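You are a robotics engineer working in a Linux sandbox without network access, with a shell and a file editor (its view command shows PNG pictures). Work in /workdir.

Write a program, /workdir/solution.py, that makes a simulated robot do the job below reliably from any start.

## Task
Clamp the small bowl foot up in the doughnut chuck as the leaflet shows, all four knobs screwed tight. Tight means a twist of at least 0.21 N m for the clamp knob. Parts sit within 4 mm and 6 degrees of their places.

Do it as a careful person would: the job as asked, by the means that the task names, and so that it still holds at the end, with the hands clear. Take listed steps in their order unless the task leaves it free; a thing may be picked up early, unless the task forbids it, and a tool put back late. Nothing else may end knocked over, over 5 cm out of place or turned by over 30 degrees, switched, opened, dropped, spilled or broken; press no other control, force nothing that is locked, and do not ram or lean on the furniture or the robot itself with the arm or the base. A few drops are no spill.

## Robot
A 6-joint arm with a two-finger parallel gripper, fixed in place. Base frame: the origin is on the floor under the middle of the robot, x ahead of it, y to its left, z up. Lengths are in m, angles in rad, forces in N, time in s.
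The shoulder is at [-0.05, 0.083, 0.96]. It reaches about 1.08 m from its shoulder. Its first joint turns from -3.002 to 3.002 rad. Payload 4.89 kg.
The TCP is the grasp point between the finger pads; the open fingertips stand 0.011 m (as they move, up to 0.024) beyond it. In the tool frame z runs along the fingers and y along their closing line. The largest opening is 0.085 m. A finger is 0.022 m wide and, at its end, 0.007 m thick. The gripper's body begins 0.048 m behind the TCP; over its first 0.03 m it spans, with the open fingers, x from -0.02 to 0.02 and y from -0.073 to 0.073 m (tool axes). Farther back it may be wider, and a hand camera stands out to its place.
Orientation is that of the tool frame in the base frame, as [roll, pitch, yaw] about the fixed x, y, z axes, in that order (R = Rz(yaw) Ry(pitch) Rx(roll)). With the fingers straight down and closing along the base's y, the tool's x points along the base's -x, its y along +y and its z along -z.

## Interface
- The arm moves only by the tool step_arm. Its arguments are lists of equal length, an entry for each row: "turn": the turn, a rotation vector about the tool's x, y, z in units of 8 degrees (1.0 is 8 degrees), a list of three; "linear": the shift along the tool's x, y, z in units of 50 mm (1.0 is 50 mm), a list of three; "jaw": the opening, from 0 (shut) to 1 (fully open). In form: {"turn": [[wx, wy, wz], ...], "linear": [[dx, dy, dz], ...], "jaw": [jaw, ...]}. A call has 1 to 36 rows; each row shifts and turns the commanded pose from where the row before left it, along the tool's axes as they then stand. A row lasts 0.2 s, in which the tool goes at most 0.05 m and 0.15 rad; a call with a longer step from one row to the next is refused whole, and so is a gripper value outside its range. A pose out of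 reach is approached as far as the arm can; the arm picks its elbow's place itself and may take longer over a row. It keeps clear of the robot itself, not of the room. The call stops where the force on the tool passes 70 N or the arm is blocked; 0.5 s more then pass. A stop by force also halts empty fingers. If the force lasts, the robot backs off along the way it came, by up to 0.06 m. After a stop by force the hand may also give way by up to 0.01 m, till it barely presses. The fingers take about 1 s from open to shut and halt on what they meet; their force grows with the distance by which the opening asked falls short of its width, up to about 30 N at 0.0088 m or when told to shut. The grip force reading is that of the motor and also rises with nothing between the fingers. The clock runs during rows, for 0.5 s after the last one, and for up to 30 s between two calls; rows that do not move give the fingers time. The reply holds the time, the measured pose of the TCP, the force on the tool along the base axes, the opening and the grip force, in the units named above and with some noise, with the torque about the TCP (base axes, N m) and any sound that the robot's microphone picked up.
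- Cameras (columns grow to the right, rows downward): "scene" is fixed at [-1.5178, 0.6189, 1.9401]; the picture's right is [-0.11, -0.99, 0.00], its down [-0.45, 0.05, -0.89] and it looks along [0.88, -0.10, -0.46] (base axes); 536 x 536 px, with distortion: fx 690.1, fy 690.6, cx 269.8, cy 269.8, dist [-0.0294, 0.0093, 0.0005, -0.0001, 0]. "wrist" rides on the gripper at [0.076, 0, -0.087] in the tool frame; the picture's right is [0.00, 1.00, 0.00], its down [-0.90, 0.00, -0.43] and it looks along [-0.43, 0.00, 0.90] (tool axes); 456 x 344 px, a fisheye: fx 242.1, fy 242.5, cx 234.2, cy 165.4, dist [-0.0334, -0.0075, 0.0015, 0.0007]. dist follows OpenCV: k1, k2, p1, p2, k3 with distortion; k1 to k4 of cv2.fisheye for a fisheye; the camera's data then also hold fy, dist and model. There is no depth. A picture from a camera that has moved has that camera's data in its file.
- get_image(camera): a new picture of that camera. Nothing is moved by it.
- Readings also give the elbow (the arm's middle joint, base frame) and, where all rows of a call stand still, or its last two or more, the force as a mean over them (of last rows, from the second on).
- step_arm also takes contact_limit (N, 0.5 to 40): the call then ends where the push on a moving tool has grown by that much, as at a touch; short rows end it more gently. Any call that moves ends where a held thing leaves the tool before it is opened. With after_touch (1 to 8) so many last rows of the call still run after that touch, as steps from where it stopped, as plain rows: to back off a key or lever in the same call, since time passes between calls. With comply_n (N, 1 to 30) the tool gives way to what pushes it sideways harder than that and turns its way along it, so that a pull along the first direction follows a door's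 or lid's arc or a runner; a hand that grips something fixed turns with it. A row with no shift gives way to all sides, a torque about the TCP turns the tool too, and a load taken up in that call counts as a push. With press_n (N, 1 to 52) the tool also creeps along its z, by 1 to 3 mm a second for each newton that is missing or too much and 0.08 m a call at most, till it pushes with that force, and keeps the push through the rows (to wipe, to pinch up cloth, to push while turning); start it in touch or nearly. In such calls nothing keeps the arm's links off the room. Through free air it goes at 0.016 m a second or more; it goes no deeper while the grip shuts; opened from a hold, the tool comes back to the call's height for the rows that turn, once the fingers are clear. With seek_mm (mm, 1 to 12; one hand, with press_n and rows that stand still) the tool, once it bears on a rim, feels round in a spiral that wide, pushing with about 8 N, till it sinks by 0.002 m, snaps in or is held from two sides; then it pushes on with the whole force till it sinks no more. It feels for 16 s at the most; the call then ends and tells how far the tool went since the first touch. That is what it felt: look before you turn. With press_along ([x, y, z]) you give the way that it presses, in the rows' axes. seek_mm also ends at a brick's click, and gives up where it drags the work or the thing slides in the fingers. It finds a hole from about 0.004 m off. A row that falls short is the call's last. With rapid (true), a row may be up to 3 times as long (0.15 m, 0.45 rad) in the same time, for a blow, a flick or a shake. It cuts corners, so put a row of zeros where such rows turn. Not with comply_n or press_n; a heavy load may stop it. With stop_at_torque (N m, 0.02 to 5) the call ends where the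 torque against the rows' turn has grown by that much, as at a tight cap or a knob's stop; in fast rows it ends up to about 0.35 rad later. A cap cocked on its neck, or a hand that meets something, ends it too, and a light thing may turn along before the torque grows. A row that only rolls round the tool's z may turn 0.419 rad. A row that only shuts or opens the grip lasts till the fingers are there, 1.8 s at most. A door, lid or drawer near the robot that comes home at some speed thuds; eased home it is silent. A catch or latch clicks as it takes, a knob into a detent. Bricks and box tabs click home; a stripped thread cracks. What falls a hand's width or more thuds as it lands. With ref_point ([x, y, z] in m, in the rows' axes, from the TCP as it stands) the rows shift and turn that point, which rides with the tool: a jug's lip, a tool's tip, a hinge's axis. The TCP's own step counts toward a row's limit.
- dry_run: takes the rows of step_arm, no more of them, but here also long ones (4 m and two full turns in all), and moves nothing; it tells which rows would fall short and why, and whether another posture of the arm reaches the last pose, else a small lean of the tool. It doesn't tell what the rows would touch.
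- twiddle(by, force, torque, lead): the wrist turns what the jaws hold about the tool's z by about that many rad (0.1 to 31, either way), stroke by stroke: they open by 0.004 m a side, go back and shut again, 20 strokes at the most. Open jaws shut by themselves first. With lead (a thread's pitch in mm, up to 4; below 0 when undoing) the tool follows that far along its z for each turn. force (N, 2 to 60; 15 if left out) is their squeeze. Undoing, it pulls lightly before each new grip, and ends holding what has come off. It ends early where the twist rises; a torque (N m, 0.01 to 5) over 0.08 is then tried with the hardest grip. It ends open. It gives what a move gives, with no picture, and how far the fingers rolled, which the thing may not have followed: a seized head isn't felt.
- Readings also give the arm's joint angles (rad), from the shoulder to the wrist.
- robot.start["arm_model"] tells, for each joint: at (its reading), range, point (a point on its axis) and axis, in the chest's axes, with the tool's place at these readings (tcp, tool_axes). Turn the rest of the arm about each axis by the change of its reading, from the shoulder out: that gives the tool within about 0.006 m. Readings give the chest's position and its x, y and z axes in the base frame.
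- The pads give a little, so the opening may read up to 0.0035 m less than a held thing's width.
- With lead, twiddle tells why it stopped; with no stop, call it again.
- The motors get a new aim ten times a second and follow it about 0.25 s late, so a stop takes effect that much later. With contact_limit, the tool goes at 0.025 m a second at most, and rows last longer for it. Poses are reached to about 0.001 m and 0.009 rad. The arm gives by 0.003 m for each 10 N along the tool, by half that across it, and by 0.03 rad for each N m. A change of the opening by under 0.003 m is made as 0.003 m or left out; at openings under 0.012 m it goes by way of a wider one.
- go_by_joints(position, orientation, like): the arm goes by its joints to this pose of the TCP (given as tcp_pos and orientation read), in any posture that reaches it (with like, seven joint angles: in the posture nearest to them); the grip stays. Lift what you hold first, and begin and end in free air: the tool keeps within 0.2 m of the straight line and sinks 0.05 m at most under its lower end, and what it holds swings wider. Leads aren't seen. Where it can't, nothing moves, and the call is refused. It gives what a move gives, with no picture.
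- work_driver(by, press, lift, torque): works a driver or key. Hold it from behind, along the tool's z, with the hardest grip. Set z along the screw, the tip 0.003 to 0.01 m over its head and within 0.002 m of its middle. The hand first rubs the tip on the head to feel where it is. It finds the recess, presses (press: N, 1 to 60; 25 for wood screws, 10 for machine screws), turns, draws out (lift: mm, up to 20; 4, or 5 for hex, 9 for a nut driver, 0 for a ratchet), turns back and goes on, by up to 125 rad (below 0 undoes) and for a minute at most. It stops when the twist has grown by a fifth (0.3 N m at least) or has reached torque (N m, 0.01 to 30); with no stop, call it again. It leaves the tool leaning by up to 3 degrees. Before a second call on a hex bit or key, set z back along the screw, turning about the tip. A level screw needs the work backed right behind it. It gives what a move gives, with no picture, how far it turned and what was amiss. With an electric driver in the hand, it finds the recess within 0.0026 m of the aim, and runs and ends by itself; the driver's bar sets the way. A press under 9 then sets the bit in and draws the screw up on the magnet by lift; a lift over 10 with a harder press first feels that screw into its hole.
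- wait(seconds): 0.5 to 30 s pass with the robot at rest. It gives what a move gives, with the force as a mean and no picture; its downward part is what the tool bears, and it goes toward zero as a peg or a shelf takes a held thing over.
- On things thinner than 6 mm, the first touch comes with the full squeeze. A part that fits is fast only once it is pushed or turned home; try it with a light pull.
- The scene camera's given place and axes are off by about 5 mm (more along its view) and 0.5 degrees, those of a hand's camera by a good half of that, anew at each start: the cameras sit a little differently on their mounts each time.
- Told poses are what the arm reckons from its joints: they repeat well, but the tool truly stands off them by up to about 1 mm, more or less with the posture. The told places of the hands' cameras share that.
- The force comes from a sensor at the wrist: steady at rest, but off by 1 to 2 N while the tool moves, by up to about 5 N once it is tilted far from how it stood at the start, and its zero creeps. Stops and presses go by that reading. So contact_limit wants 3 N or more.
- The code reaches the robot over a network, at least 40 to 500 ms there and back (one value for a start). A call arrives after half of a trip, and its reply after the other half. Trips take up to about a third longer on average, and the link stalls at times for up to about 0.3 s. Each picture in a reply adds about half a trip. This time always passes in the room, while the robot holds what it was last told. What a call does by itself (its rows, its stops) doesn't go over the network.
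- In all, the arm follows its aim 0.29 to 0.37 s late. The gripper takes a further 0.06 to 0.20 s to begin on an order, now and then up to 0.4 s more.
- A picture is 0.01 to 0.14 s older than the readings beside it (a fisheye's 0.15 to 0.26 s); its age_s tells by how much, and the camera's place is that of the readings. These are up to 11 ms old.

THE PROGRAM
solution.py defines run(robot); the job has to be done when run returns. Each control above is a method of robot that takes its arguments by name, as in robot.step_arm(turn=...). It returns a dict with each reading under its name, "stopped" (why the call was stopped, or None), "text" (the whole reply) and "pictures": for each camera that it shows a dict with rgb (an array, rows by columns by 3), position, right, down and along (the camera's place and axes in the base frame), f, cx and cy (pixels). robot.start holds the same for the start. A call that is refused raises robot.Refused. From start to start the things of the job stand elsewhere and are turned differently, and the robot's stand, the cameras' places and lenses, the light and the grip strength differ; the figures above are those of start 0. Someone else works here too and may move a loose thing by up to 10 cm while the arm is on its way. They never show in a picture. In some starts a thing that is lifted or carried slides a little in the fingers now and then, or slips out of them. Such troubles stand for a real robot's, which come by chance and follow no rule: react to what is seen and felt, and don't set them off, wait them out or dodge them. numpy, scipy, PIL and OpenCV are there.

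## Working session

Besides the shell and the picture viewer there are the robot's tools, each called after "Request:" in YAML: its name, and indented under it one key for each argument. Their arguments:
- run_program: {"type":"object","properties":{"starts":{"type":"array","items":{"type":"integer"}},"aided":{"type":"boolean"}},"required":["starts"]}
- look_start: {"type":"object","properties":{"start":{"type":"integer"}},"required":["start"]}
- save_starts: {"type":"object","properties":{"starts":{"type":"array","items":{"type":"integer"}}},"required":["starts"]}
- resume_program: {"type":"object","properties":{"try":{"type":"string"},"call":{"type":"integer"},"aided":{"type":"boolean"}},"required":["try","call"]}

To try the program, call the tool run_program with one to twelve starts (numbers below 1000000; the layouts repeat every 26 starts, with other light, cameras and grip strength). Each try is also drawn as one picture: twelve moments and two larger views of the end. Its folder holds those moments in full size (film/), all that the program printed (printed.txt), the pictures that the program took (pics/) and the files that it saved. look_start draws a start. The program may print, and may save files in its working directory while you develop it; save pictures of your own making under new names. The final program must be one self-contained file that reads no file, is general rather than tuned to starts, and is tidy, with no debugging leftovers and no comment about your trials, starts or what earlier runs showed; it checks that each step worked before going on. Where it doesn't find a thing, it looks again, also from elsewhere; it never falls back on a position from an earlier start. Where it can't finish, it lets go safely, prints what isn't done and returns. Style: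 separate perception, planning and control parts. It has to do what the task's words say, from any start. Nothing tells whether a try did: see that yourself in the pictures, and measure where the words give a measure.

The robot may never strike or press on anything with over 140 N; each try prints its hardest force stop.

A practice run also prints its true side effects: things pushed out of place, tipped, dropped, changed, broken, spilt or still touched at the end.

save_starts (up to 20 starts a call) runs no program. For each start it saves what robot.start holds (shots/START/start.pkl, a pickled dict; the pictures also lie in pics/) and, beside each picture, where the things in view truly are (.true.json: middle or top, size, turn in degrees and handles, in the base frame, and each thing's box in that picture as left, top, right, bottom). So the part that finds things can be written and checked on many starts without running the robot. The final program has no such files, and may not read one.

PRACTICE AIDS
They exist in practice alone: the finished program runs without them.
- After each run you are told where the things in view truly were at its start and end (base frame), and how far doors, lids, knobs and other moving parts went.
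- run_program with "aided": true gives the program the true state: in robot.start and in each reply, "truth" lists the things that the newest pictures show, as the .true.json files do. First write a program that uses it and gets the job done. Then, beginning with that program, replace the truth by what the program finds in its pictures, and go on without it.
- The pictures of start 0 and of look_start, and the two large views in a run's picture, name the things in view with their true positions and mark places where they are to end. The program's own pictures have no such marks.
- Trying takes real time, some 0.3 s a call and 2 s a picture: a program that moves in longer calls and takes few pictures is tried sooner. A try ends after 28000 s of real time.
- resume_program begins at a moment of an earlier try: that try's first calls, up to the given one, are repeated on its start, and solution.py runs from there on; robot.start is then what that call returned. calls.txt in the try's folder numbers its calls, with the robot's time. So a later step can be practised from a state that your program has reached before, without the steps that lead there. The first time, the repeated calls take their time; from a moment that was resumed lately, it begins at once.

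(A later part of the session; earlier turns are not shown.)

```bash
cd /workdir && wc -l src/*.py && cat src/00_head.py src/05_dims.py src/10_camera.py src/12_bench.py
```

```text
  111 src/00_head.py
  100 src/05_dims.py
  179 src/10_camera.py
  118 src/12_bench.py
   98 src/14_edges.py
   56 src/16_fit.py
  169 src/17_parts.py
   91 src/18_fallen.py
   73 src/20_scene.py
   74 src/30_kin.py
  125 src/32_space.py
  265 src/34_plan.py
  109 src/40_arm.py
  300 src/50_job.py
 1868 total
"""Clamp the small bowl, foot up, in the doughnut chuck.

The leaflet's order: centring block, rim pad, bowl, cork collar, four stop
sleeves, clamp ring, four clamp knobs.

The file has four parts: perception (pictures to places), planning (places to
poses and paths), control (poses to calls of the robot) and the job itself.
Lengths are in metres, angles in radians, forces in newtons.
"""
from dataclasses import dataclass, replace
from functools import cached_property, lru_cache
from itertools import product

import cv2
import numpy as np
from scipy import ndimage
from scipy.optimize import least_squares
from scipy.spatial.transform import Rotation

UP = np.array([0.0, 0.0, 1.0])
BENCH_Z = 0.74


class Trouble(Exception):
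    """A step did not work; the message says what was seen or felt."""


class Slipped(Trouble):
    """The part that was held is no longer in the fingers."""


def unit(vector):
    return vector / np.maximum(np.linalg.norm(vector, axis=-1, keepdims=True), 1e-12)


def wrap(angle, period=2 * np.pi):
    return (angle + period / 2) % period - period / 2


def heading(angle):
    """Level unit vector (or vectors) at this angle from the base's x."""
    return np.stack([np.cos(angle), np.sin(angle), np.zeros_like(angle)], -1)


def bearing(vector):
    return np.arctan2(vector[1], vector[0])


def at_height(point, z):
    return np.array([point[0], point[1], z])


def apart(a, b):
    """Level distance between two points."""
    return float(np.hypot(a[0] - b[0], a[1] - b[1]))


def angle_between(a, b):
    return float(np.arctan2(np.linalg.norm(np.cross(a, b)), a @ b))


def turn(rotation_vector):
    return Rotation.from_rotvec(rotation_vector).as_matrix()


def turn_vector(matrix):
    return Rotation.from_matrix(matrix).as_rotvec()


@dataclass
class Pose:
    """Place and axes of the tool in the base frame."""
    p: np.ndarray
    R: np.ndarray

    @staticmethod
    def hand(p, yaw, lean=0.0):
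        """Fingers down, camera facing `yaw`; `lean` swings the fingertips that way."""
        down = np.diag([-1.0, 1.0, -1.0])
        return Pose(np.array(p, float), turn(UP * yaw) @ down @ turn([0, -lean, 0]))

    @property
    def yaw(self):
        return bearing(self.R[:, 1]) - np.pi / 2

    def shifted(self, shift):
        return Pose(self.p + shift, self.R)

    def nudged(self, twist):
        """Shifted by twist[:3] and turned about its own origin by twist[3:], both in base axes."""
        return Pose(self.p + twist[:3], turn(twist[3:]) @ self.R)

    def near(self, other, distance, angle):
        return np.linalg.norm(self.p - other.p) < distance and np.trace(self.R.T @ other.R) > 1 + 2 * np.cos(angle)

    def __matmul__(self, other):
        return Pose(self.to_base(other.p), self.R @ other.R)

    def inverse(self):
        return Pose(-self.p @ self.R, self.R.T)

    def to_base(self, points):
        return self.p + np.asarray(points) @ self.R.T

    def to_tool(self, points):
        return (np.asarray(points) - self.p) @ self.R


def standing(place, yaw=0.0):
    """Frame of a thing that stands level."""
    return Pose(np.array(place, float), turn(UP * yaw))


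# ------------------------------------------------------------------- the parts

# Tints of the materials (see `tint`), as differences from the bench's green.
WOOD = np.array([0.232, -0.225, 0.3])
PALE_WOOD = np.array([0.195, -0.188, 0.2])
RUBBER = np.array([-0.24, 0.37, -0.17])
CORK = np.array([0.36, -0.34, 0.19])
CHERRY = np.array([0.49, -0.31, -0.15])
RED = np.array([1.0, 0.06, -0.5])
PAPER = np.array([0.10, 0.055, 0.35])
STEEL = np.array([0.1, 0.06, 0.3])

# The chuck's frame lies in the middle of its disc's top, with a stud on its x axis.
CHUCK_Z, CHUCK_RADIUS, CHUCK_THICKNESS = BENCH_Z + 0.056, 0.096, 0.018
STUDS = 0.079 * heading(np.arange(4) * np.pi / 2)
STUD_RADIUS, STUD_HEIGHT, PIN_HEIGHT = 0.004, 0.084, 0.015


@dataclass(frozen=True, eq=False)
class Kind:
    """A turned part; its frame lies in the middle of its underside."""
    name: str
    material: np.ndarray
    profile: tuple
    bore: float = 0.0

    @property
    def radius(self):
        return max(radius for radius, _ in self.profile)

    @property
    def height(self):
        return self.profile[-1][1]


BLOCK = Kind("centring block", PALE_WOOD,
             ((0.048, 0), (0.048, 0.014), (0.036, 0.028), (0.016, 0.028), (0.016, 0.040)))
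PAD = Kind("rim pad", RUBBER, ((0.068, 0), (0.068, 0.008)), bore=0.049)
BOWL = Kind("bowl", CHERRY, ((0.0554, 0), (0.0554, 0.012), (0.053, 0.024), (0.0487, 0.035), (0.0415, 0.046),
                             (0.022, 0.046), (0.022, 0.060)))
COLLAR = Kind("cork collar", CORK, ((0.044, 0), (0.044, 0.008)), bore=0.023)
SLEEVE = Kind("stop sleeve", STEEL, ((0.0094, 0), (0.0094, 0.062)), bore=0.0045)
RING = Kind("clamp ring", WOOD, ((0.092, 0), (0.092, 0.012)), bore=0.034)
KNOB = Kind("clamp knob", RED, ((0.011, 0), (0.011, 0.006), (0.0153, 0.007), (0.0153, 0.018)), bore=0.004)
RING_HOLE, KNOB_MOUTH = 0.005, 0.0052
DISC = Kind("chuck", WOOD, ((CHUCK_RADIUS, 0), (CHUCK_RADIUS, CHUCK_THICKNESS)))
STUD = Kind("stud", STEEL, ((STUD_RADIUS, 0), (STUD_RADIUS, STUD_HEIGHT)))

# The leaflet's order, and for each part the places of its underside in the chuck's frame.
SEATS = {BLOCK: [0 * UP], PAD: [0 * UP], BOWL: [0.008 * UP], COLLAR: [0.054 * UP], SLEEVE: list(STUDS),
         RING: [0.062 * UP], KNOB: list(STUDS + 0.074 * UP)}
PARTS = tuple(SEATS)
FLAT, SYMMETRIC = (PAD, COLLAR, RING), (PAD, COLLAR, RING, SLEEVE)


@dataclass(eq=False)
class Thing:
    kind: Kind
    frame: Pose

    @property
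    def middle(self):
        return self.frame.to_base(UP * self.kind.height / 2)

    @property
    def tilt(self):
        return angle_between(self.frame.R[:, 2], UP)

    def flipped(self):
        """The same body, taken to stand on its other end."""
        return Thing(self.kind, self.frame @ Pose(UP * self.kind.height, np.diag([1.0, -1.0, -1.0])))

    def resting(self):
        """Its stable poses on the bench at about this place."""
        kind, place, yaw = self.kind, at_height(self.middle, BENCH_Z), bearing(self.frame.R[:, 2])
        upright = Thing(kind, standing(place))
        spins = {KNOB: np.arange(8) * np.pi / 4, SLEEVE: (0, 0.3, -0.3)}.get(kind, ())
        lying = [along(kind, place + UP * kind.radius, heading(yaw + spin)) for spin in spins]
        return [upright] + [upright.flipped()] * (kind not in SYMMETRIC) + lying

    def surface(self):
        """Points about 8 mm apart on the part's outside."""
        profile = np.array(self.kind.profile)
        steps = np.r_[0, np.cumsum(np.linalg.norm(np.diff(profile, axis=0), axis=1))]
        marks = np.union1d(steps, np.arange(0, steps[-1], 0.012))
        rings = zip(np.interp(marks, steps, profile[:, 0]), np.interp(marks, steps, profile[:, 1]))
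        return self.frame.to_base(np.concatenate([circle(radius, height, max(8, int(radius * 700)))[0]
                                                  for radius, height in rings]))


def frames_along(axes):
    """Rotation matrices whose z lies along these directions."""
    side = unit(np.cross(axes, [0.31, 0.95, 0.02]))
    return np.stack([side, np.cross(axes, side), axes], -1)


def along(kind, middle, axis):
    return Thing(kind, Pose(middle - axis * kind.height / 2, frames_along(axis)))


# ------------------------------------------------------------------ perception

def finger_reach(gap):
    """How far the fingertips stand beyond the TCP; they swing on parallel links."""
    return np.sqrt(0.0572 ** 2 - (gap / 2 - 0.0049) ** 2) - 0.0318


def hand_boxes(gap):
    """The gripper as boxes (low corner, high corner) in the tool frame."""
    tip, half = finger_reach(gap), gap / 2
    boxes = [((-0.020, -0.045, -0.098), (0.020, 0.045, -0.050))]
    for x, y0, y1, z0, z1 in ((0.011, half, half + 0.009, tip - 0.005, tip),
                              (0.011, half, half + 0.014, tip - 0.039, tip - 0.005),
                              (0.014, half - 0.002, half + 0.031, -0.050, tip - 0.039),
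                              (0.020, max(half - 0.012, 0.009), half + 0.012, -0.050, tip - 0.050),
                              (0.011, 0.045, max(0.066, half + 0.031), -0.085, -0.042)):
        boxes += [((-x, y0, z0), (x, y1, z1)), ((-x, -y1, z0), (x, -y0, z1))]
    return np.array(boxes)


def tint(rgb):
    """Log red/green, log blue/green and log green: a colour cast only shifts these."""
    logs = np.log(np.maximum(rgb, 0) + 4.0)
    return np.stack([logs[..., 0] - logs[..., 1], logs[..., 2] - logs[..., 1], logs[..., 1]], -1)


def in_sight(points, eye, screens):
    """Which points are not hidden from the eye by any of these level discs (middle, radius)."""
    to_eye, clear = eye - points, np.ones(points.shape[:-1], bool)
    for middle, radius in screens:
        rise = middle[2] - points[..., 2]
        crossing = points[..., :2] + to_eye[..., :2] * (rise / to_eye[..., 2])[..., None]
        clear &= (rise < 0.002) | (np.sum((crossing - middle[:2]) ** 2, -1) > (radius + 0.002) ** 2)
    return clear


def look_up(image, spots):
    """An image's values between its pixels; 0 outside it."""
    flat = spots.reshape(-1, 2).astype(np.float32)
    values = cv2.remap(image, np.resize(flat, (len(flat) // 1024 + 1, 1024, 2)), None, cv2.INTER_LINEAR)
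    return values.reshape(-1, *image.shape[2:])[:len(flat)].reshape(*spots.shape[:-1], *image.shape[2:])


class View:
    """A picture with its camera.

    `mount` corrects the camera's told place and axes. `screens` are level discs
    (middle, radius) that are known to hide what lies behind them.
    """

    def __init__(self, picture, mount=None, tool=None, gap=None):
        self.rgb, self.screens = picture["rgb"].astype(np.float32), []
        self.mount = np.zeros(6) if mount is None else mount
        self.tool, self.gap = tool, gap
        self.told_place = np.array(picture["position"], float)
        axes = np.array([picture["right"], picture["down"], picture["along"]], float)
        self.told_axes = Rotation.from_matrix(axes.T).as_matrix()
        self.focal = np.array([picture["f"], picture["fy"]], float)
        self.centre = np.array([picture["cx"], picture["cy"]], float) - 0.5
        self.dist = np.array(picture["dist"], float)
        self.fisheye = picture["model"] == "fisheye"
        self.usable = self._usable_pixels()

    @property
    def place(self):
        return self.told_place + self.told_axes @ self.mount[:3]

    @property
    def axes(self):
        return self.told_axes @ turn(self.mount[3:])

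    def _usable_pixels(self):
        """1 where a pixel shows the room, 0 on the picture's border and on the gripper."""
        height, width = self.rgb.shape[:2]
        usable = np.zeros((height, width), np.float32)
        usable[2:-2, 2:-2] = 1
        if self.tool is None:
            return usable
        spots = np.moveaxis(np.mgrid[0:width:2, 0:height:2], 0, -1) + 0.5
        hidden = np.linalg.norm(spots - self.centre, axis=-1) > self.focal[0]
        eye, rays = self.tool.to_tool(self.place), self.rays(spots) @ self.tool.R + 1e-12
        margin = 0.0015 if self.mount.any() else 0.004
        for low, high in hand_boxes(self.gap):
            near, far = (low - margin - eye) / rays, (high + margin - eye) / rays
            hidden |= np.minimum(near, far).max(-1) < np.maximum(near, far).min(-1)
        return usable * ~np.kron(hidden.T, np.ones((2, 2), bool))[:height, :width]

    def _bend(self, value):
        """The lens's distortion of an angle (fisheye) or a slope (plain lens)."""
        k = self.dist
        return value * np.polyval([k[3], k[2], k[1], k[0], 1] if self.fisheye else [k[4], k[1], k[0], 1], value ** 2)

    def rays(self, spots):
        flat = (np.asarray(spots, float) - self.centre) / self.focal
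        bent = np.maximum(np.linalg.norm(flat, axis=-1, keepdims=True), 1e-9)
        straight = bent
        for _ in range(5):
            straight = straight * bent / self._bend(straight)
        angle = straight if self.fisheye else np.arctan(straight)
        return np.concatenate([flat / bent * np.sin(angle), np.cos(angle)], -1) @ self.axes.T

    def project(self, points):
        local = (np.asarray(points, float) - self.place) @ self.axes
        flat, depth = local[..., :2], local[..., 2:]
        radius = np.maximum(np.linalg.norm(flat, axis=-1, keepdims=True), 1e-12)
        angle = np.arctan2(radius, depth)
        bent = self._bend(np.minimum(angle, 1.6) if self.fisheye else np.tan(np.minimum(angle, 1.1)))
        return flat / radius * bent * self.focal + self.centre

    def pixels(self, spots):
        """Colours at picture positions, and whether each is a usable one."""
        return look_up(self.rgb, spots), look_up(self.usable, spots) > 0.99

    def on_level(self, z):
        """For each pixel, where its ray comes down to this height (far off if it never does)."""
        rays = self.rays(np.moveaxis(np.indices(self.usable.shape)[::-1], 0, -1))
        return self.place + rays * (z - self.place[2]) / np.minimum(rays[..., 2:], -0.01)

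    def cover(self, thing):
        """Mask of the pixels that a thing covers."""
        def rim(radius, height):
            return np.round(self.project(thing.frame.to_base(circle(radius, height, 36)[0]))).astype(np.int32)

        mask, kind = np.zeros(self.usable.shape, np.uint8), thing.kind
        if (thing.middle - self.place) @ self.axes[:, 2] > 0:
            for low, high in zip(kind.profile, kind.profile[1:]):
                cv2.fillConvexPoly(mask, cv2.convexHull(np.concatenate([rim(*low), rim(*high)])), 1)
            if kind in FLAT:
                holes = [cv2.fillPoly(np.zeros_like(mask), [rim(kind.bore, end)], 1) for end in (0, kind.height)]
                mask[(holes[0] & holes[1]) > 0] = 0
        return mask > 0

    @cached_property
    def well_inside(self):
        return cv2.erode(self.usable, np.ones((25, 25))) > 0

    def shows_well(self, points, tool=None):
        """Which points this camera shows near by, from above and clear of the gripper, were the tool at `tool`."""
        motion = self.tool @ (tool or self.tool).inverse()
        eye = motion.to_tool(self.place)
        spots = np.clip(self.project(motion.to_base(points)), 0, np.array(self.usable.shape[::-1]) - 1).astype(int)
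        distance = np.linalg.norm(eye - points, axis=-1)
        return (self.well_inside[spots[:, 1], spots[:, 0]] & (distance < 0.42)
                & (eye[2] - points[:, 2] > 0.72 * distance) & in_sight(points, eye, self.screens))

    def sample(self, points):
        colours, seen = self.pixels(self.project(points))
        return colours, seen & in_sight(points, self.place, self.screens)


class Grid:
    """Level square cells round a point; the first index runs along `yaw`."""

    def __init__(self, middle, half_length, half_width, cell, yaw=0.0):
        self.middle, self.cell = at_height(middle, 0.0), cell
        self.axes = heading(np.array([yaw, yaw + np.pi / 2]))
        self.half = np.round(np.array([half_length, half_width]) / cell).astype(int)
        self.shape = tuple(2 * self.half + 1)

    def point(self, index, z):
        return self.middle + (np.asarray(index) - self.half) * self.cell @ self.axes + z * UP

    def points(self, z):
        return self.point(np.moveaxis(np.indices(self.shape), 0, -1), z)

    def index(self, points):
        return (np.asarray(points) - self.middle) @ self.axes.T / self.cell + self.half

    def ring_mean(self, values, inner, outer):
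        """For each cell, the mean of `values` over a ring round it (a disc for inner <= 0)."""
        size = int(outer / self.cell) + 1
        radius = np.hypot(*np.mgrid[-size:size + 1, -size:size + 1])
        kernel = np.clip(outer / self.cell - radius + 0.5, 0, 1)
        if inner > 0:
            kernel *= np.clip(radius - inner / self.cell + 0.5, 0, 1)
        return cv2.filter2D(values.astype(np.float32), -1, (kernel / kernel.sum()).astype(np.float32),
                            borderType=cv2.BORDER_CONSTANT)


def likeness(shade, material, spread, darkest=-0.6):
    """0 to 1: how well tints (as differences from the bench's) match a material."""
    miss = np.sum((shade[..., :2] - material[:2]) ** 2, -1)
    return np.exp(-miss / (2 * spread ** 2)) * (shade[..., 2] > material[2] + darkest)


def bench_tint(view):
    """Tint of the bench top: the greenest large patch at bench height within the arm's reach."""
    points = Grid(np.zeros(3), 1.1, 1.1, 0.006).points(BENCH_Z)
    colours, seen = view.sample(points)
    tints = tint(cv2.blur(colours, (3, 3)))
    tints = tints[ndimage.binary_erosion(seen) & (tints[..., 2] > 3.7) & (tints[..., 1] < 0.05)
                  & (np.linalg.norm(points[..., :2], axis=-1) > 0.35)]
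    if len(tints) < 500:
        return None
    warmth = tints[:, 0] + 0.5 * tints[:, 1]
    middle = np.median(tints[warmth <= np.percentile(warmth, 12)], 0)
    for _ in range(6):
        miss = np.linalg.norm(tints[:, :2] - middle[:2], axis=1)
        middle = np.median(tints[miss <= max(0.04, miss.min())], 0)
    return middle


def spot_chuck(view, bench):
    """Rough middle of the whole wooden disc that is the chuck, and a score from 0 to 1."""
    grid = Grid(np.zeros(3), 1.15, 1.15, 0.005)
    points = grid.points(CHUCK_Z)
    colours, seen = view.sample(points)
    wood = likeness(tint(cv2.blur(colours, (3, 3))) - bench, WOOD, 0.09) * seen
    score = (0.5 * grid.ring_mean(wood, 0.04, CHUCK_RADIUS) + 0.5 * grid.ring_mean(wood, 0, 0.035)
             - 0.7 * grid.ring_mean(wood, CHUCK_RADIUS + 0.005, CHUCK_RADIUS + 0.03))
    score[np.abs(np.linalg.norm(points[..., :2], axis=-1) - 0.7) > 0.35] = 0
    best = np.unravel_index(score.argmax(), score.shape)
    return points[best], float(score[best])


def bare_bench(view, bench, grid):
    """Cells in which a view shows bare bench."""
    colours, seen = view.sample(grid.points(BENCH_Z))
    shade = tint(cv2.blur(colours, (3, 3))) - bench
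    return seen & (np.linalg.norm(shade[..., :2], axis=-1) < 0.06) & (np.abs(shade[..., 2] + 0.3) < 0.7)


def large_patches(mask, least):
    """The patches of a mask that are not thin and have at least so many cells."""
    labels, _ = ndimage.label(ndimage.binary_opening(mask, iterations=2))
    return (labels > 0) & (np.bincount(labels.ravel()) >= least)[labels]


def bench_cells(views, bench, grid):
    """Cells of bare bench, in patches that reach to near the grid's middle."""
    bare = large_patches(np.any([bare_bench(view, bench, grid) for view in views], 0), 0.01 / grid.cell ** 2)
    labels, _ = ndimage.label(bare)
    near = np.linalg.norm(grid.points(0.0) - grid.middle, axis=-1) < 0.25
    if not (bare & near).any():
        raise Trouble("no bench in view")
    return np.isin(labels, labels[bare & near])


def bench_facing(view, bench, chuck):
    """Yaw that looks straight across the bench: square to its edge on the robot's side."""
    grid = Grid(chuck, 0.6, 0.6, 0.005)
    cells = np.argwhere(bench_cells([view], bench, grid))
    points = grid.point(cells, 0.0)
    yaws = bearing(chuck) + np.radians(np.arange(-50, 50, 0.5))
    depths = points @ heading(yaws).T
    fronts = np.percentile(depths, 0.2, axis=0)
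    return yaws[np.argmax(np.sum(depths < fronts + 0.02, axis=0))]


@dataclass
class Bench:
    """The bench top, in a frame whose x runs across it, away from the robot.

    Walls are taken to stand at its back and at its ends. `cards` holds the
    leaflets that lean on it, each as (foot's x, right end's y, left end's y).
    """
    frame: Pose
    low: np.ndarray
    high: np.ndarray
    cards: list

    @property
    def yaw(self):
        return bearing(self.frame.R[:, 0])

    def room_at(self, points):
        """How far points lie inside the bench's open top."""
        flat = self.frame.to_tool(points)[..., :2]
        room = np.minimum(flat - self.low, self.high - flat).min(-1)
        for foot, right, left in self.cards:
            outside = np.stack([foot - flat[..., 0], right - flat[..., 1], flat[..., 1] - left])
            room = np.minimum(room, outside.max(0))
        return room


def measure_bench(views, bench, chuck, yaw):
    grid = Grid(chuck, 0.45, 1.0, 0.005, yaw)
    frame, points = standing(at_height(chuck, BENCH_Z), yaw), grid.points(BENCH_Z)
    flat = frame.to_tool(points)[..., :2]
    bare = bench_cells(views, bench, grid)
    low, high = np.percentile(flat[bare], [0.1, 99.9], axis=0)
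    paper = np.any([seen & (likeness(tint(cv2.blur(colours, (2, 2))) - bench, PAPER, 0.035) > 0.4)
                    for colours, seen in (view.sample(points) for view in views)], 0)
    paper &= ~bare & np.all((flat > low + 0.02) & (flat < high - 0.04), -1)
    labels, count = ndimage.label(large_patches(ndimage.binary_closing(paper, np.ones((3, 9))), 60))
    cards = []
    for label in range(1, count + 1):
        patch = labels == label
        columns = np.flatnonzero(patch.any(0))
        nearest = flat[patch.argmax(0)[columns], columns]
        foot = np.percentile(nearest[:, 0], 30)
        along = nearest[nearest[:, 0] < foot + 0.02, 1]
        if np.ptp(along) > 0.12:
            cards.append((foot - 0.005, along.min() - 0.005, along.max() + 0.005))
    return Bench(frame, low, high, cards)
```

```bash
cd /workdir && cat src/14_edges.py src/16_fit.py src/17_parts.py
```

```text
# Mixes of red, green and blue in which an edge is sought.
COLOUR = np.array([[1.0, -1.0, 0.0], [0.35, 0.35, -0.7], [0.12, 0.12, 0.12]])
HUE = COLOUR[:2]
BRIGHTNESS = np.full((1, 3), 1 / 3)


@dataclass
class Edges:
    """Points of a model's outline (in its own frame) and the lines on which a view shows them.

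    `inside` and `outside` are the tints beside each edge; `sought` counts the points that were in sight.
    """
    view: View
    sought: int
    points: np.ndarray
    spots: np.ndarray
    normals: np.ndarray
    inside: np.ndarray
    outside: np.ndarray

    def only(self, keep):
        return Edges(self.view, self.sought, self.points[keep], self.spots[keep], self.normals[keep],
                     self.inside[keep], self.outside[keep])

    def misses(self, frame):
        """Pixels by which the model, standing at `frame`, misses the edges."""
        return np.sum((self.view.project(frame.to_base(self.points)) - self.spots) * self.normals, -1)


def all_misses(found, frame):
    return np.concatenate([edges.misses(frame) for edges in found] + [np.zeros(0)])


def picture_normals(view, frame, line):
    """Picture positions of a line's points, and the directions that lead out of the model there."""
    points, tangents, outward = line
    spots = view.project(frame.to_base(points))
    normals = unit(view.project(frame.to_base(points + 1e-4 * tangents)) - spots)[:, ::-1] * [1, -1]
    out = view.project(frame.to_base(points + 1e-4 * outward)) - spots
    return spots, normals * np.sign(np.sum(normals * out, -1))[:, None]


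def find_edges(view, frame, line, span, mix=COLOUR):
    """The strongest edge within `span` pixels of each point of a line (points, tangents, outward)."""
    points = line[0]
    spots, normals = picture_normals(view, frame, line)
    offsets = np.arange(-span - 2.5, span + 2.6, 0.5)
    across = spots[:, None] + offsets[:, None] * normals[:, None]
    beside = np.array([-0.7, 0, 0.7])[:, None, None, None] * (normals[:, ::-1] * [1, -1])[:, None]
    colours, seen = view.pixels(across + beside)
    colours, seen = colours.mean(0), seen.all((0, 2)) & in_sight(frame.to_base(points), view.place, view.screens)
    slope = np.linalg.norm(ndimage.gaussian_filter1d(colours @ mix.T, 1.4, axis=1, order=1), axis=-1) * 2
    peak, rows = 5 + slope[:, 5:-5].argmax(1), np.arange(len(points))
    before, top, after = (slope[rows, peak + step] for step in (-1, 0, 1))
    exact = offsets[peak] + 0.25 * (before - after) / np.minimum(before - 2 * top + after, -1e-6)
    edges = Edges(view, int(seen.sum()), points, spots + exact[:, None] * normals, normals,
                  tint(colours[rows, peak - 5]), tint(colours[rows, peak + 5]))
    return edges.only(seen & (top >= np.maximum(before, after)) & (top > 1.5))


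def circle(radius, height, count, hole=False, middle=0.0):
    outward = heading(np.arange(count) * 2 * np.pi / count)
    return np.array([middle + outward * radius + UP * height, np.cross(UP, outward), -outward if hole else outward])


def wall_in_view(view, frame, line, depth):
    """Pixels by which the wall under a rim shows beyond that rim; negative where it is turned away."""
    spots, normals = picture_normals(view, frame, line)
    return np.sum((view.project(frame.to_base(line[0] - UP * depth)) - spots) * normals, -1)


def rod_sides(view, frame, foot, radius, heights):
    side = unit(np.cross(UP, frame.to_tool(view.place) - foot))
    outward = np.repeat([side, -side], len(heights), axis=0)
    points = foot + outward * radius + np.tile(heights, 2)[:, None] * UP
    return np.array([points, np.broadcast_to(UP, points.shape), outward])


def silhouette(view, frame, profile, count):
    """The outline of a turned shape in any pose, without the bridges over its hollows."""
    around = 72
    surface = np.concatenate([circle(radius, height, around)[0] for radius, height in profile])
    eye, middle = frame.to_tool(view.place), surface.mean(0)
    sight = unit(middle - eye)
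    across = np.linalg.svd(sight[None])[2][1:]
    flat = (surface - eye) @ across.T / ((surface - eye) @ sight)[:, None]
    start = cv2.convexHull(flat.astype(np.float32), returnPoints=False)[:, 0]
    end = np.roll(start, -1)
    reached = np.r_[0, np.cumsum(np.linalg.norm(flat[end] - flat[start], axis=1))]
    piece, part = np.divmod(np.interp(np.arange(count) / count * reached[-1], reached, np.arange(len(reached))), 1)
    start, end = start[piece.astype(int)], end[piece.astype(int)]
    tangents = surface[end] - surface[start]
    points = surface[start] + part[:, None] * tangents
    outward = unit(np.cross(tangents, points - eye))
    outward *= np.sign(np.sum(outward * (points - middle), -1))[:, None]
    return np.array([points, unit(tangents), outward])[:, np.abs(start // around - end // around) <= 1]


def solve(misses, count):
    """Parameters, in units of their spread, that make the misses (pixels) smallest."""
    def costs(values):
        return np.concatenate([misses(values), 0.4 * values])
    return least_squares(costs, np.zeros(count), loss="soft_l1", f_scale=0.3, max_nfev=20, ftol=1e-4).x


def chuck_edges(view, frame, bench, span, studs):
    rim = circle(CHUCK_RADIUS, 0.0, 90)
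    rim = find_edges(view, frame, rim[:, wall_in_view(view, frame, rim, CHUCK_THICKNESS) < 0.2], span)
    found = [rim.only((likeness(rim.inside - bench, WOOD, 0.1) > 0.4)
                      & (np.linalg.norm((rim.outside - bench)[:, :2], axis=1) < 0.1))]
    for foot in STUDS if studs else ():
        sides = rod_sides(view, frame, foot, STUD_RADIUS, np.arange(0.008, 0.08, 0.003))
        rod = find_edges(view, frame, sides, span, HUE)
        found.append(rod.only((likeness(rod.outside - bench, WOOD, 0.1) > 0.4)
                              & (likeness(rod.inside - bench, WOOD, 0.1, darkest=-9) < 0.3)))
    return found


def quarter_yaw(score):
    """Angle, within a quarter turn, at which four points on the studs' circle score best."""
    yaws = np.radians(np.arange(-45, 45, 0.5))
    points = np.linalg.norm(STUDS[0]) * heading(yaws[:, None] + np.arange(4) * np.pi / 2)
    return yaws[ndimage.gaussian_filter1d(score(points).sum(1), 4, mode="wrap").argmax()]


def measure_chuck(views, middle, bench):
    """Frame of the empty chuck. The camera mount that the views share is set right along with it."""
    mount, first = views[0].mount, standing(at_height(middle, CHUCK_Z))
    spread = np.array([0.003] * 3 + [0.006] * 3 + [0.02, 0.02, 0.0005, 0.05])

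    def placed(values):
        steps = values * spread
        mount[:] = steps[:6]
        return first.nudged(np.r_[steps[6:9], 0, 0, steps[9]])

    def refit(frame, spans, studs):
        for span in spans:
            found = [edges for view in views for edges in chuck_edges(view, frame, bench, span, studs)]
            frame = placed(solve(lambda values: all_misses(found, placed(values)), len(spread)))
        return frame, np.abs(all_misses(found, frame))

    def not_wood(feet):
        points = middle + feet[:, :, None] + np.linspace(0.004, 0.02, 5)[:, None] * UP
        return sum(np.sum(seen * (1 - likeness(tint(colours) - bench, WOOD, 0.1, darkest=-9)), -1)
                   for colours, seen in (view.sample(points) for view in views))

    middle = refit(first, (10, 4), studs=False)[0].p
    first = standing(at_height(middle, CHUCK_Z), quarter_yaw(not_wood))
    frame, misses = refit(first, (4, 2), studs=True)
    if len(misses) < 400 or np.median(misses) > 0.35:
        raise Trouble("what was taken for the chuck does not match its outline")
    return frame


def twists(axes, shifts, turns=(0, 0, 0)):
    """The ways in which a fit may move a frame: spreads of shifts along, and turns about, these axes."""
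    ways = np.kron(np.eye(2), axes.T) * np.r_[shifts, turns][:, None]
    return ways[ways.any(1)]


@dataclass
class Match:
    """A part fitted to pictures: `hits` edge points lie on its outline, a `share` of those in sight."""
    thing: Thing
    hits: int
    share: float

    @property
    def good(self):
        return self.hits >= 18 and self.share >= 0.5


class PartFinder:
    """Finds parts in views; colours are judged against the bench's tint."""

    def __init__(self, bench):
        self.bench = bench

    def looks_like(self, kind, tints):
        shade = tints - self.bench
        if kind is KNOB:
            # Red keeps its hue but not its depth in shade and gloss.
            return np.clip(np.minimum(shade[..., 0] + shade[..., 1] - 0.35, shade[..., 0] - 0.3) / 0.3, 0, 1)
        return likeness(shade, kind.material, 0.1, darkest=-0.9)

    def edges(self, view, kind, frame, span):
        """Edges that a view shows of a part that stands about at `frame`."""
        def coloured(line):
            edges = find_edges(view, frame, line, span)
            step = np.linalg.norm((edges.inside - edges.outside) * [1, 1, 0.5], axis=1)
            return edges.only((self.looks_like(kind, edges.inside) > 0.25) & (step > 0.06))

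        def shaded(line, reach=3):
            edges = find_edges(view, frame, line, min(span, reach), BRIGHTNESS)
            return edges.only(edges.inside[:, 2] > edges.outside[:, 2] + 0.1)

        def wall(rim):
            depth = 2 * end - kind.height
            height = wall_in_view(view, frame, rim, depth)
            foot = rim - np.array([depth, 0, 0])[:, None, None] * UP
            return [coloured(rim[:, height < 0.5]), shaded(rim[:, height > 5]), coloured(foot[:, height > span + 4])]

        eye = frame.to_tool(view.place)
        end = kind.height if eye[2] > 0 else 0.0
        if kind in FLAT:
            found = wall(circle(kind.radius, end, 90)) + wall(circle(kind.bore, end, 72, hole=True))
            if kind is RING and span <= 3:
                found += [shaded(circle(RING_HOLE, end, 20, True, stud)) for stud in STUDS]
            return found
        outline = silhouette(view, frame, kind.profile, 90 if kind.radius > 0.02 else 42)
        if kind in (BLOCK, BOWL):
            return [coloured(outline[:, (outline[0, :, 2] > 0.002) | (kind is BOWL)])]
        facing = unit(eye - UP * end)[2] * (1 if end else -1) > 0.4
        if kind is KNOB and facing and not end:
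            return [coloured(outline), shaded(circle(KNOB_MOUTH, 0.0, 24, hole=True), 5),
                    shaded(circle(kind.profile[0][0], 0.0, 16))]
        found = [shaded(circle(kind.bore, end, 24, hole=True), 5)] if facing else []
        if kind is KNOB:
            return found + [coloured(outline)]
        if abs(frame.R[2, 2]) > 0.7:
            return found + [shaded(circle(kind.radius, end, 40), 4)]
        return [find_edges(view, frame, outline, span, BRIGHTNESS)]

    def fit(self, views, thing, ways, spans=(6, 3, 2)):
        """Moves a part in the given ways till its outline lies on the edges seen."""
        kind, first, frame = thing.kind, thing.frame, thing.frame
        for span in spans:
            found = [edges for view in views for edges in self.edges(view, kind, frame, span)]
            frame = first.nudged(solve(lambda mix: all_misses(found, first.nudged(mix @ ways)), len(ways)) @ ways)
        # The knob's outline has lobes that its model lacks.
        hits = sum(int(np.sum(np.abs(edges.misses(frame)) < np.where(
            (kind is KNOB) & (np.linalg.norm(edges.points[:, :2], axis=1) > 0.012), 1.3, 0.7))) for edges in found)
        return Match(Thing(kind, frame), hits, hits / max(sum(edges.sought for edges in found), 1))

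    def fit_level(self, views, thing):
        """Fit of a part that rests on a level surface."""
        match = self.fit(views, thing, twists(np.eye(3), (0.01, 0.01, 0)))
        if thing.kind is RING:
            turned = Thing(RING, self.ring_holes(views, match.thing.frame))
            match = self.fit(views, turned, twists(np.eye(3), (0.003, 0.003, 0), (0, 0, 0.03)), (3, 2))
        return match

    def fit_held(self, view, load):
        """Fit of a part held at about `load` (in the tool frame), by the simplest slide or swing that explains it."""
        kind, frame, axes = load.kind, view.tool @ load.frame, view.tool.R
        sink = np.concatenate([twists(np.eye(3), (0, 0, 0.005)), twists(axes, (0, 0.001, 0))])
        shift, swing = (twists(axes, (0.004, 0.002, 0.004), turns) for turns in ((0, 0, 0), (0.03, 0.05, 0.04)))
        models = {SLEEVE: [sink], KNOB: [sink], RING: [swing]}.get(kind, [sink, shift, swing])
        matches = [self.fit([view], Thing(kind, frame.shifted(-UP * sag)), ways)
                   for ways in models for sag in (0, 0.006, 0.012)]
        most = max(match.hits for match in matches)
        return next(match for match in matches if match.hits >= 0.85 * most)

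    def fit_free(self, views, thing):
        """Fit of a part that may sit a little off, high or askew."""
        tilts = (0.05, 0.05, 0) if thing.kind.bore > 0.01 else (0, 0, 0)
        return self.fit(views, thing, twists(np.eye(3), (0.005, 0.005, 0.004), tilts))

    def ring_holes(self, views, frame):
        """The clamp ring's frame, turned so that one of its four small holes lies on the x axis."""
        def unlike_the_rest(holes):
            score = np.zeros(holes.shape[:2])
            for view in views:
                colours, seen = view.sample(frame.to_base(holes + RING.height * UP))
                if seen.any():
                    tints = tint(colours)
                    score += seen * np.minimum(np.linalg.norm(tints - np.median(tints[seen], 0), axis=-1), 0.5)
            return score
        return frame @ standing(np.zeros(3), quarter_yaw(unlike_the_rest))

    def is_gone(self, view, thing):
        """Whether a view shows nothing but even, bare bench where a part was."""
        points = np.concatenate([thing.surface(), thing.frame.to_base([[0, 0, thing.kind.height]] * 4)])
        colours, seen = view.sample(points)
        if seen.mean() < 0.5 or np.linalg.norm(view.place - thing.middle) > 0.45:
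            return False
        shade = tint(colours[seen]) - self.bench
        if thing.kind is SLEEVE:
            return seen.all() and np.ptp(shade[:, 2]) < 0.3 and np.linalg.norm(shade[:, :2].mean(0)) < 0.05
        return np.mean(np.linalg.norm(shade[:, :2], axis=1) < 0.1) > 0.6

    def _template(self, view, kind, grid, floor):
        """For each cell: how much it looks like the middle of an upright part, and how much of that is in sight."""
        height = {BLOCK: 0.016, BOWL: 0.018}.get(kind, kind.height)
        colours, seen = view.sample(grid.points(floor + height))
        tints, radius = tint(colours), kind.radius

        def mean(values, inner, outer):
            return grid.ring_mean(values * seen, inner, outer) / (grid.ring_mean(seen, inner, outer) + 0.02)

        if kind is SLEEVE:
            rim, hole, around = (mean(tints[..., 2], *ring) for ring in ((0.0055, 0.0085), (0, 0.003), (0.0115, 0.015)))
            steel = mean(likeness(tints - self.bench, STEEL, 0.12, darkest=-9), 0.0055, 0.0085)
            score = np.clip(np.minimum((rim - hole) * 1.2, (rim - around) * 3), 0, 1) * steel
            return score, np.clip(grid.ring_mean(seen, 0, 0.015) * 10 - 9, 0, 1)
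        like = self.looks_like(kind, tints)
        score = mean(like, kind.bore * 1.05, radius * 0.93) - mean(like, radius + 0.005, radius + 0.012)
        if kind.bore > 0.01:
            score -= mean(like, 0, kind.bore - 0.004)
        return score, np.clip(grid.ring_mean(seen, 0, radius) * 2.5 - 1, 0, 1)

    def upright(self, views, kind, middle, reach, yaw, allowed, floor=BENCH_Z):
        """Matches for the parts of one kind that stand upright within `reach` (length, width) of a point."""
        grid = Grid(middle, *reach, min(max(kind.radius / 12, 0.00125), 0.003), yaw)
        points = grid.points(floor)
        total, weights = np.zeros(grid.shape), np.zeros(grid.shape)
        for view in views:
            score, weight = self._template(view, kind, grid, floor)
            weight = weight * (0.3 / np.linalg.norm(points - view.place, axis=-1)) ** 6
            total, weights = total + weight * score, weights + weight
        score = total / (weights + 0.01) * allowed(points)
        peaks = (score == ndimage.maximum_filter(score, int(2 * kind.radius / grid.cell))) & (score > 0.3)
        matches = [self.fit_level(nearest_views(views, point), Thing(kind, standing(point))) for point in points[peaks]]
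        return [match for match in matches if match.good]


def nearest_views(views, point):
    """The views that show a point about as large as the best of them does."""
    distances = np.array([np.linalg.norm(view.place - point) * (1 if view.sample(point[None] + UP * 0.03)[1][0] else 1.5)
                          for view in views])
    return [view for view, distance in zip(views, distances) if distance <= 1.3 * distances.min()]
```

```bash
cd /workdir && cat src/18_fallen.py src/20_scene.py
```

```text
def signs_of(kind, view, scene):
    """For each pixel, from 1 down to -1: how much it speaks for a part of this kind that the scene does not know of."""
    shade = tint(cv2.GaussianBlur(view.rgb, (0, 0), 0.8)) - scene.finder.bench
    due = np.where(scene.open_top(view.on_level(BENCH_Z))[..., None], 0.0, PAPER[:2])
    for thing in sorted(scene.things(), key=lambda thing: thing.middle[2]):
        material = kind.material if thing.kind.material is None else thing.kind.material
        due[ndimage.binary_dilation(view.cover(thing), iterations=3 if material is kind.material else 1)] = material[:2]
    contrast = np.sum((due - kind.material[:2]) ** 2, -1)
    nearer = np.sum((shade[..., :2] - due) ** 2 - (shade[..., :2] - kind.material[:2]) ** 2, -1)
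    signs = np.clip(2 * nearer / (contrast + 0.001), -1, 1) * (contrast > 0.001)
    alike = scene.finder.looks_like(kind, shade + scene.finder.bench)
    return (np.minimum(signs, 5 * alike - 1) * view.usable).astype(np.float32)


def leads(kind, view, scene):
    """Rough places of the patches in a view that may be an unknown part of this kind, the largest first."""
    points = view.on_level(BENCH_Z + 0.01)
    high = view.on_level(CHUCK_Z + 0.04)
    on_chuck = np.linalg.norm((high - scene.chuck.p)[..., :2], axis=-1) < CHUCK_RADIUS
    points[on_chuck] = high[on_chuck]
    area = (np.linalg.norm(points - view.place, axis=-1) / view.focal[0]) ** 2
    mask = (signs_of(kind, view, scene) > 0.3) & (scene.bench.room_at(points) > -0.005) & (area < 0.0025 ** 2)
    labels, count = ndimage.label(ndimage.binary_opening(mask, np.ones((3, 3))))
    sizes = ndimage.sum_labels(area, labels, np.arange(1, count + 1))
    least = 0.15 * kind.radius * max(kind.radius, kind.height)
    return [points[labels == 1 + index].mean(0) for index in np.argsort(-sizes) if sizes[index] > least]


class Traces:
    """The space round a place, valued by how much several views speak for an unknown part of one kind in it."""

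    CELL = 0.003

    def __init__(self, kind, views, scene, near):
        self.kind, self.views, self.finder, self.random = kind, views, scene.finder, np.random.default_rng(0)
        floor = Grid(near, kind.radius + 0.08, kind.radius + 0.08, self.CELL).points(BENCH_Z)
        rise = np.arange(0, 0.15 + kind.radius, self.CELL)[:, None]
        self.cells = floor[:, :, None] + rise * UP
        seen = [view.sample(self.cells)[1] for view in views]
        signs = [look_up(signs_of(kind, view, scene), view.project(self.cells)) for view in views]
        self.values = np.sum(np.multiply(signs, seen), 0) / np.maximum(np.sum(seen, 0), 3)
        # A leaflet leans back, and its drawings are no parts.
        self.values[scene.bench.room_at(self.cells - 0.4 * rise * scene.bench.frame.R[:, 0]) < -0.003] = -1
        self.shape = 0.92 * self.random.permutation(along(kind, 0 * UP, UP).surface())[:80]

    def fill(self, middles, axes):
        """Mean value on the surface of parts in these poses."""
        points = middles[..., None, :] + self.shape @ np.swapaxes(frames_along(axes), -1, -2)
        index = np.moveaxis(points - self.cells[0, 0, 0], -1, 0) / self.CELL
        return ndimage.map_coordinates(self.values, index, order=1, cval=-1).mean(-1)

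    def likely_poses(self):
        """Distinct poses that fill well, the best first: a random search from many directions of the axis."""
        kind, random, size = self.kind, self.random, (80, 150)
        smooth = ndimage.gaussian_filter(self.values, 1)
        seeds = self.cells[smooth >= smooth.max() - 0.2]
        axes = np.repeat(unit(random.normal(size=(size[0], 1, 3))), size[1], axis=1)
        middles = random.choice(seeds, size) - np.einsum("...ij,...j", frames_along(axes), random.choice(self.shape, size))
        for spread in np.geomspace(1, 0.12, 8):
            best = np.arange(size[0]), self.fill(middles, axes).argmax(1)
            noise = random.normal(size=(2, *size, 3)) * spread * (np.arange(size[1]) > 0)[:, None]
            middles = middles[best][:, None] + noise[0] * (0.003 + 0.1 * kind.radius)
            axes = unit(axes[best][:, None] + noise[1] * (0.2 if kind in SYMMETRIC else 0.03))
        things = []
        for group in np.argsort(-self.fill(middles[:, 0], axes[:, 0])):
            middle, axis = middles[group, 0], axes[group, 0]
            axis = -axis if kind in SYMMETRIC and axis[2] < 0 else axis
            if all(angle_between(axis, known.frame.R[:, 2]) > 0.4 or np.linalg.norm(middle - known.middle) > 0.015
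                   for known in things):
                things.append(along(kind, middle, axis))
        return things[:4 if kind in SYMMETRIC else 30]

    def best_fit(self, things, ways):
        """The best of the fits from these poses: its worth, how well it fills, and the match."""
        matches = [self.finder.fit(self.views, thing, ways, (7, 4, 2, 2)) for thing in things]
        fills = [self.fill(match.thing.middle, match.thing.frame.R[:, 2]) for match in matches]
        return max(((match.hits * (fill + 0.5), fill, match) for match, fill in zip(matches, fills)),
                   key=lambda found: found[0])

    def part(self):
        """The part in whatever pose it lies, or None."""
        things = self.likely_poses()
        worth, fill, match = self.best_fit(things, twists(np.eye(3), (0.01,) * 3, (0.2,) * 3))
        if things[0].surface()[:, 2].min() < BENCH_Z + 0.01:
            resting = self.best_fit(things[0].resting(), twists(np.eye(3), (0.01, 0.01, 0), (0, 0, 0.2)))
            if resting[0] > (0.3 if self.kind is SLEEVE else 0.85) * worth:
                worth, fill, match = resting
        match.fill = fill
        return match


class Scene:
    """What is known of the bench: the chuck, the parts seated on it, the loose parts, and other clutter."""

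    def __init__(self, finder, bench, chuck):
        self.finder, self.bench, self.chuck = finder, bench, chuck
        self.seated, self.loose, self.clutter = [], [], []

    def things(self):
        disc = Thing(DISC, self.chuck.shifted(-CHUCK_THICKNESS * UP))
        studs = [Thing(STUD, standing(foot)) for foot in self.chuck.to_base(STUDS)]
        clutter = [Thing(Kind("clutter", None, ((radius, 0), (radius, height))), standing(foot))
                   for foot, radius, height in self.clutter]
        return [disc] + studs + self.seated + self.loose + clutter

    def screens(self):
        discs = [(self.chuck.p, CHUCK_RADIUS), (self.chuck.p - CHUCK_THICKNESS * UP, CHUCK_RADIUS)]
        return discs + [(thing.frame.to_base(height * UP), radius) for thing in self.seated
                        for radius, height in thing.kind.profile if radius > 0.02]

    def free_seats(self, kind):
        seats = self.chuck.to_base(SEATS[kind])
        return [seat for seat in seats
                if all(apart(seat, thing.frame.p) > 0.02 for thing in self.seated if thing.kind is kind)]

    def loose_of(self, kind):
        return [thing for thing in self.loose if thing.kind is kind]

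    def missing(self):
        return [kind for kind in PARTS if len(self.loose_of(kind)) < len(self.free_seats(kind))]

    def open_top(self, points):
        return self.bench.room_at(points) > 0

    def bench_points(self):
        """Points spread over the part of the bench top where the job's things can be."""
        points = Grid(self.bench.frame.to_base([0.03, 0.15, 0]), 0.25, 0.6, 0.02, self.bench.yaw).points(BENCH_Z)
        return points[self.open_top(points) & (np.linalg.norm((points - self.chuck.p)[..., :2], axis=-1) > 0.07)]

    def update(self, views, near=None):
        """Forgets the loose parts that these views show to be gone, and notes those that they show."""
        middle, reach = (self.bench.frame.to_base([0.03, 0.18, 0]), (0.25, 0.6)) if near is None else (near, (0.2, 0.2))
        self.loose = [thing for thing in self.loose if not any(self.finder.is_gone(view, thing) for view in views)]
        for kind in PARTS:
            if self.free_seats(kind):
                for match in self.finder.upright(views, kind, middle, reach, self.bench.yaw, self.open_top):
                    self.note(match.thing)

    def note(self, thing):
        same = [known for known in self.loose_of(thing.kind)
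                if np.linalg.norm(known.middle - thing.middle) < 1.5 * thing.kind.radius]
        if same:
            same[0].frame = thing.frame
        else:
            self.loose.append(thing)

    def note_clutter(self, views):
        """Whatever else stands on the bench, as (middle, radius, height) of a cylinder round it."""
        grid = Grid(self.chuck.p, 0.35, 1.0, 0.003, self.bench.yaw)
        points = grid.points(BENCH_Z)
        covered = np.any([view.sample(points)[1] for view in views], 0) & (self.bench.room_at(points) > 0.012)
        covered &= ~np.any([bare_bench(view, self.finder.bench, grid) for view in views], 0)
        covered &= self.bench.frame.to_tool(points)[..., 0] < min([foot for foot, _, _ in self.bench.cards] + [1.0]) - 0.012
        known = [(self.chuck.p, CHUCK_RADIUS + 0.02)] + [(thing.middle, thing.kind.radius) for thing in self.loose]
        for middle, radius in known:
            covered &= np.linalg.norm((points - middle)[..., :2], axis=-1) > radius + 0.018
        labels, count = ndimage.label(ndimage.binary_opening(covered))
        self.clutter = []
        for label in range(1, count + 1):
            middle, radius = cv2.minEnclosingCircle(points[labels == label][:, :2].astype(np.float32))
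            if 0.006 < radius < 0.08:
                self.clutter.append((at_height(middle, BENCH_Z), radius + 0.004, min(5 * radius, 0.16)))
```

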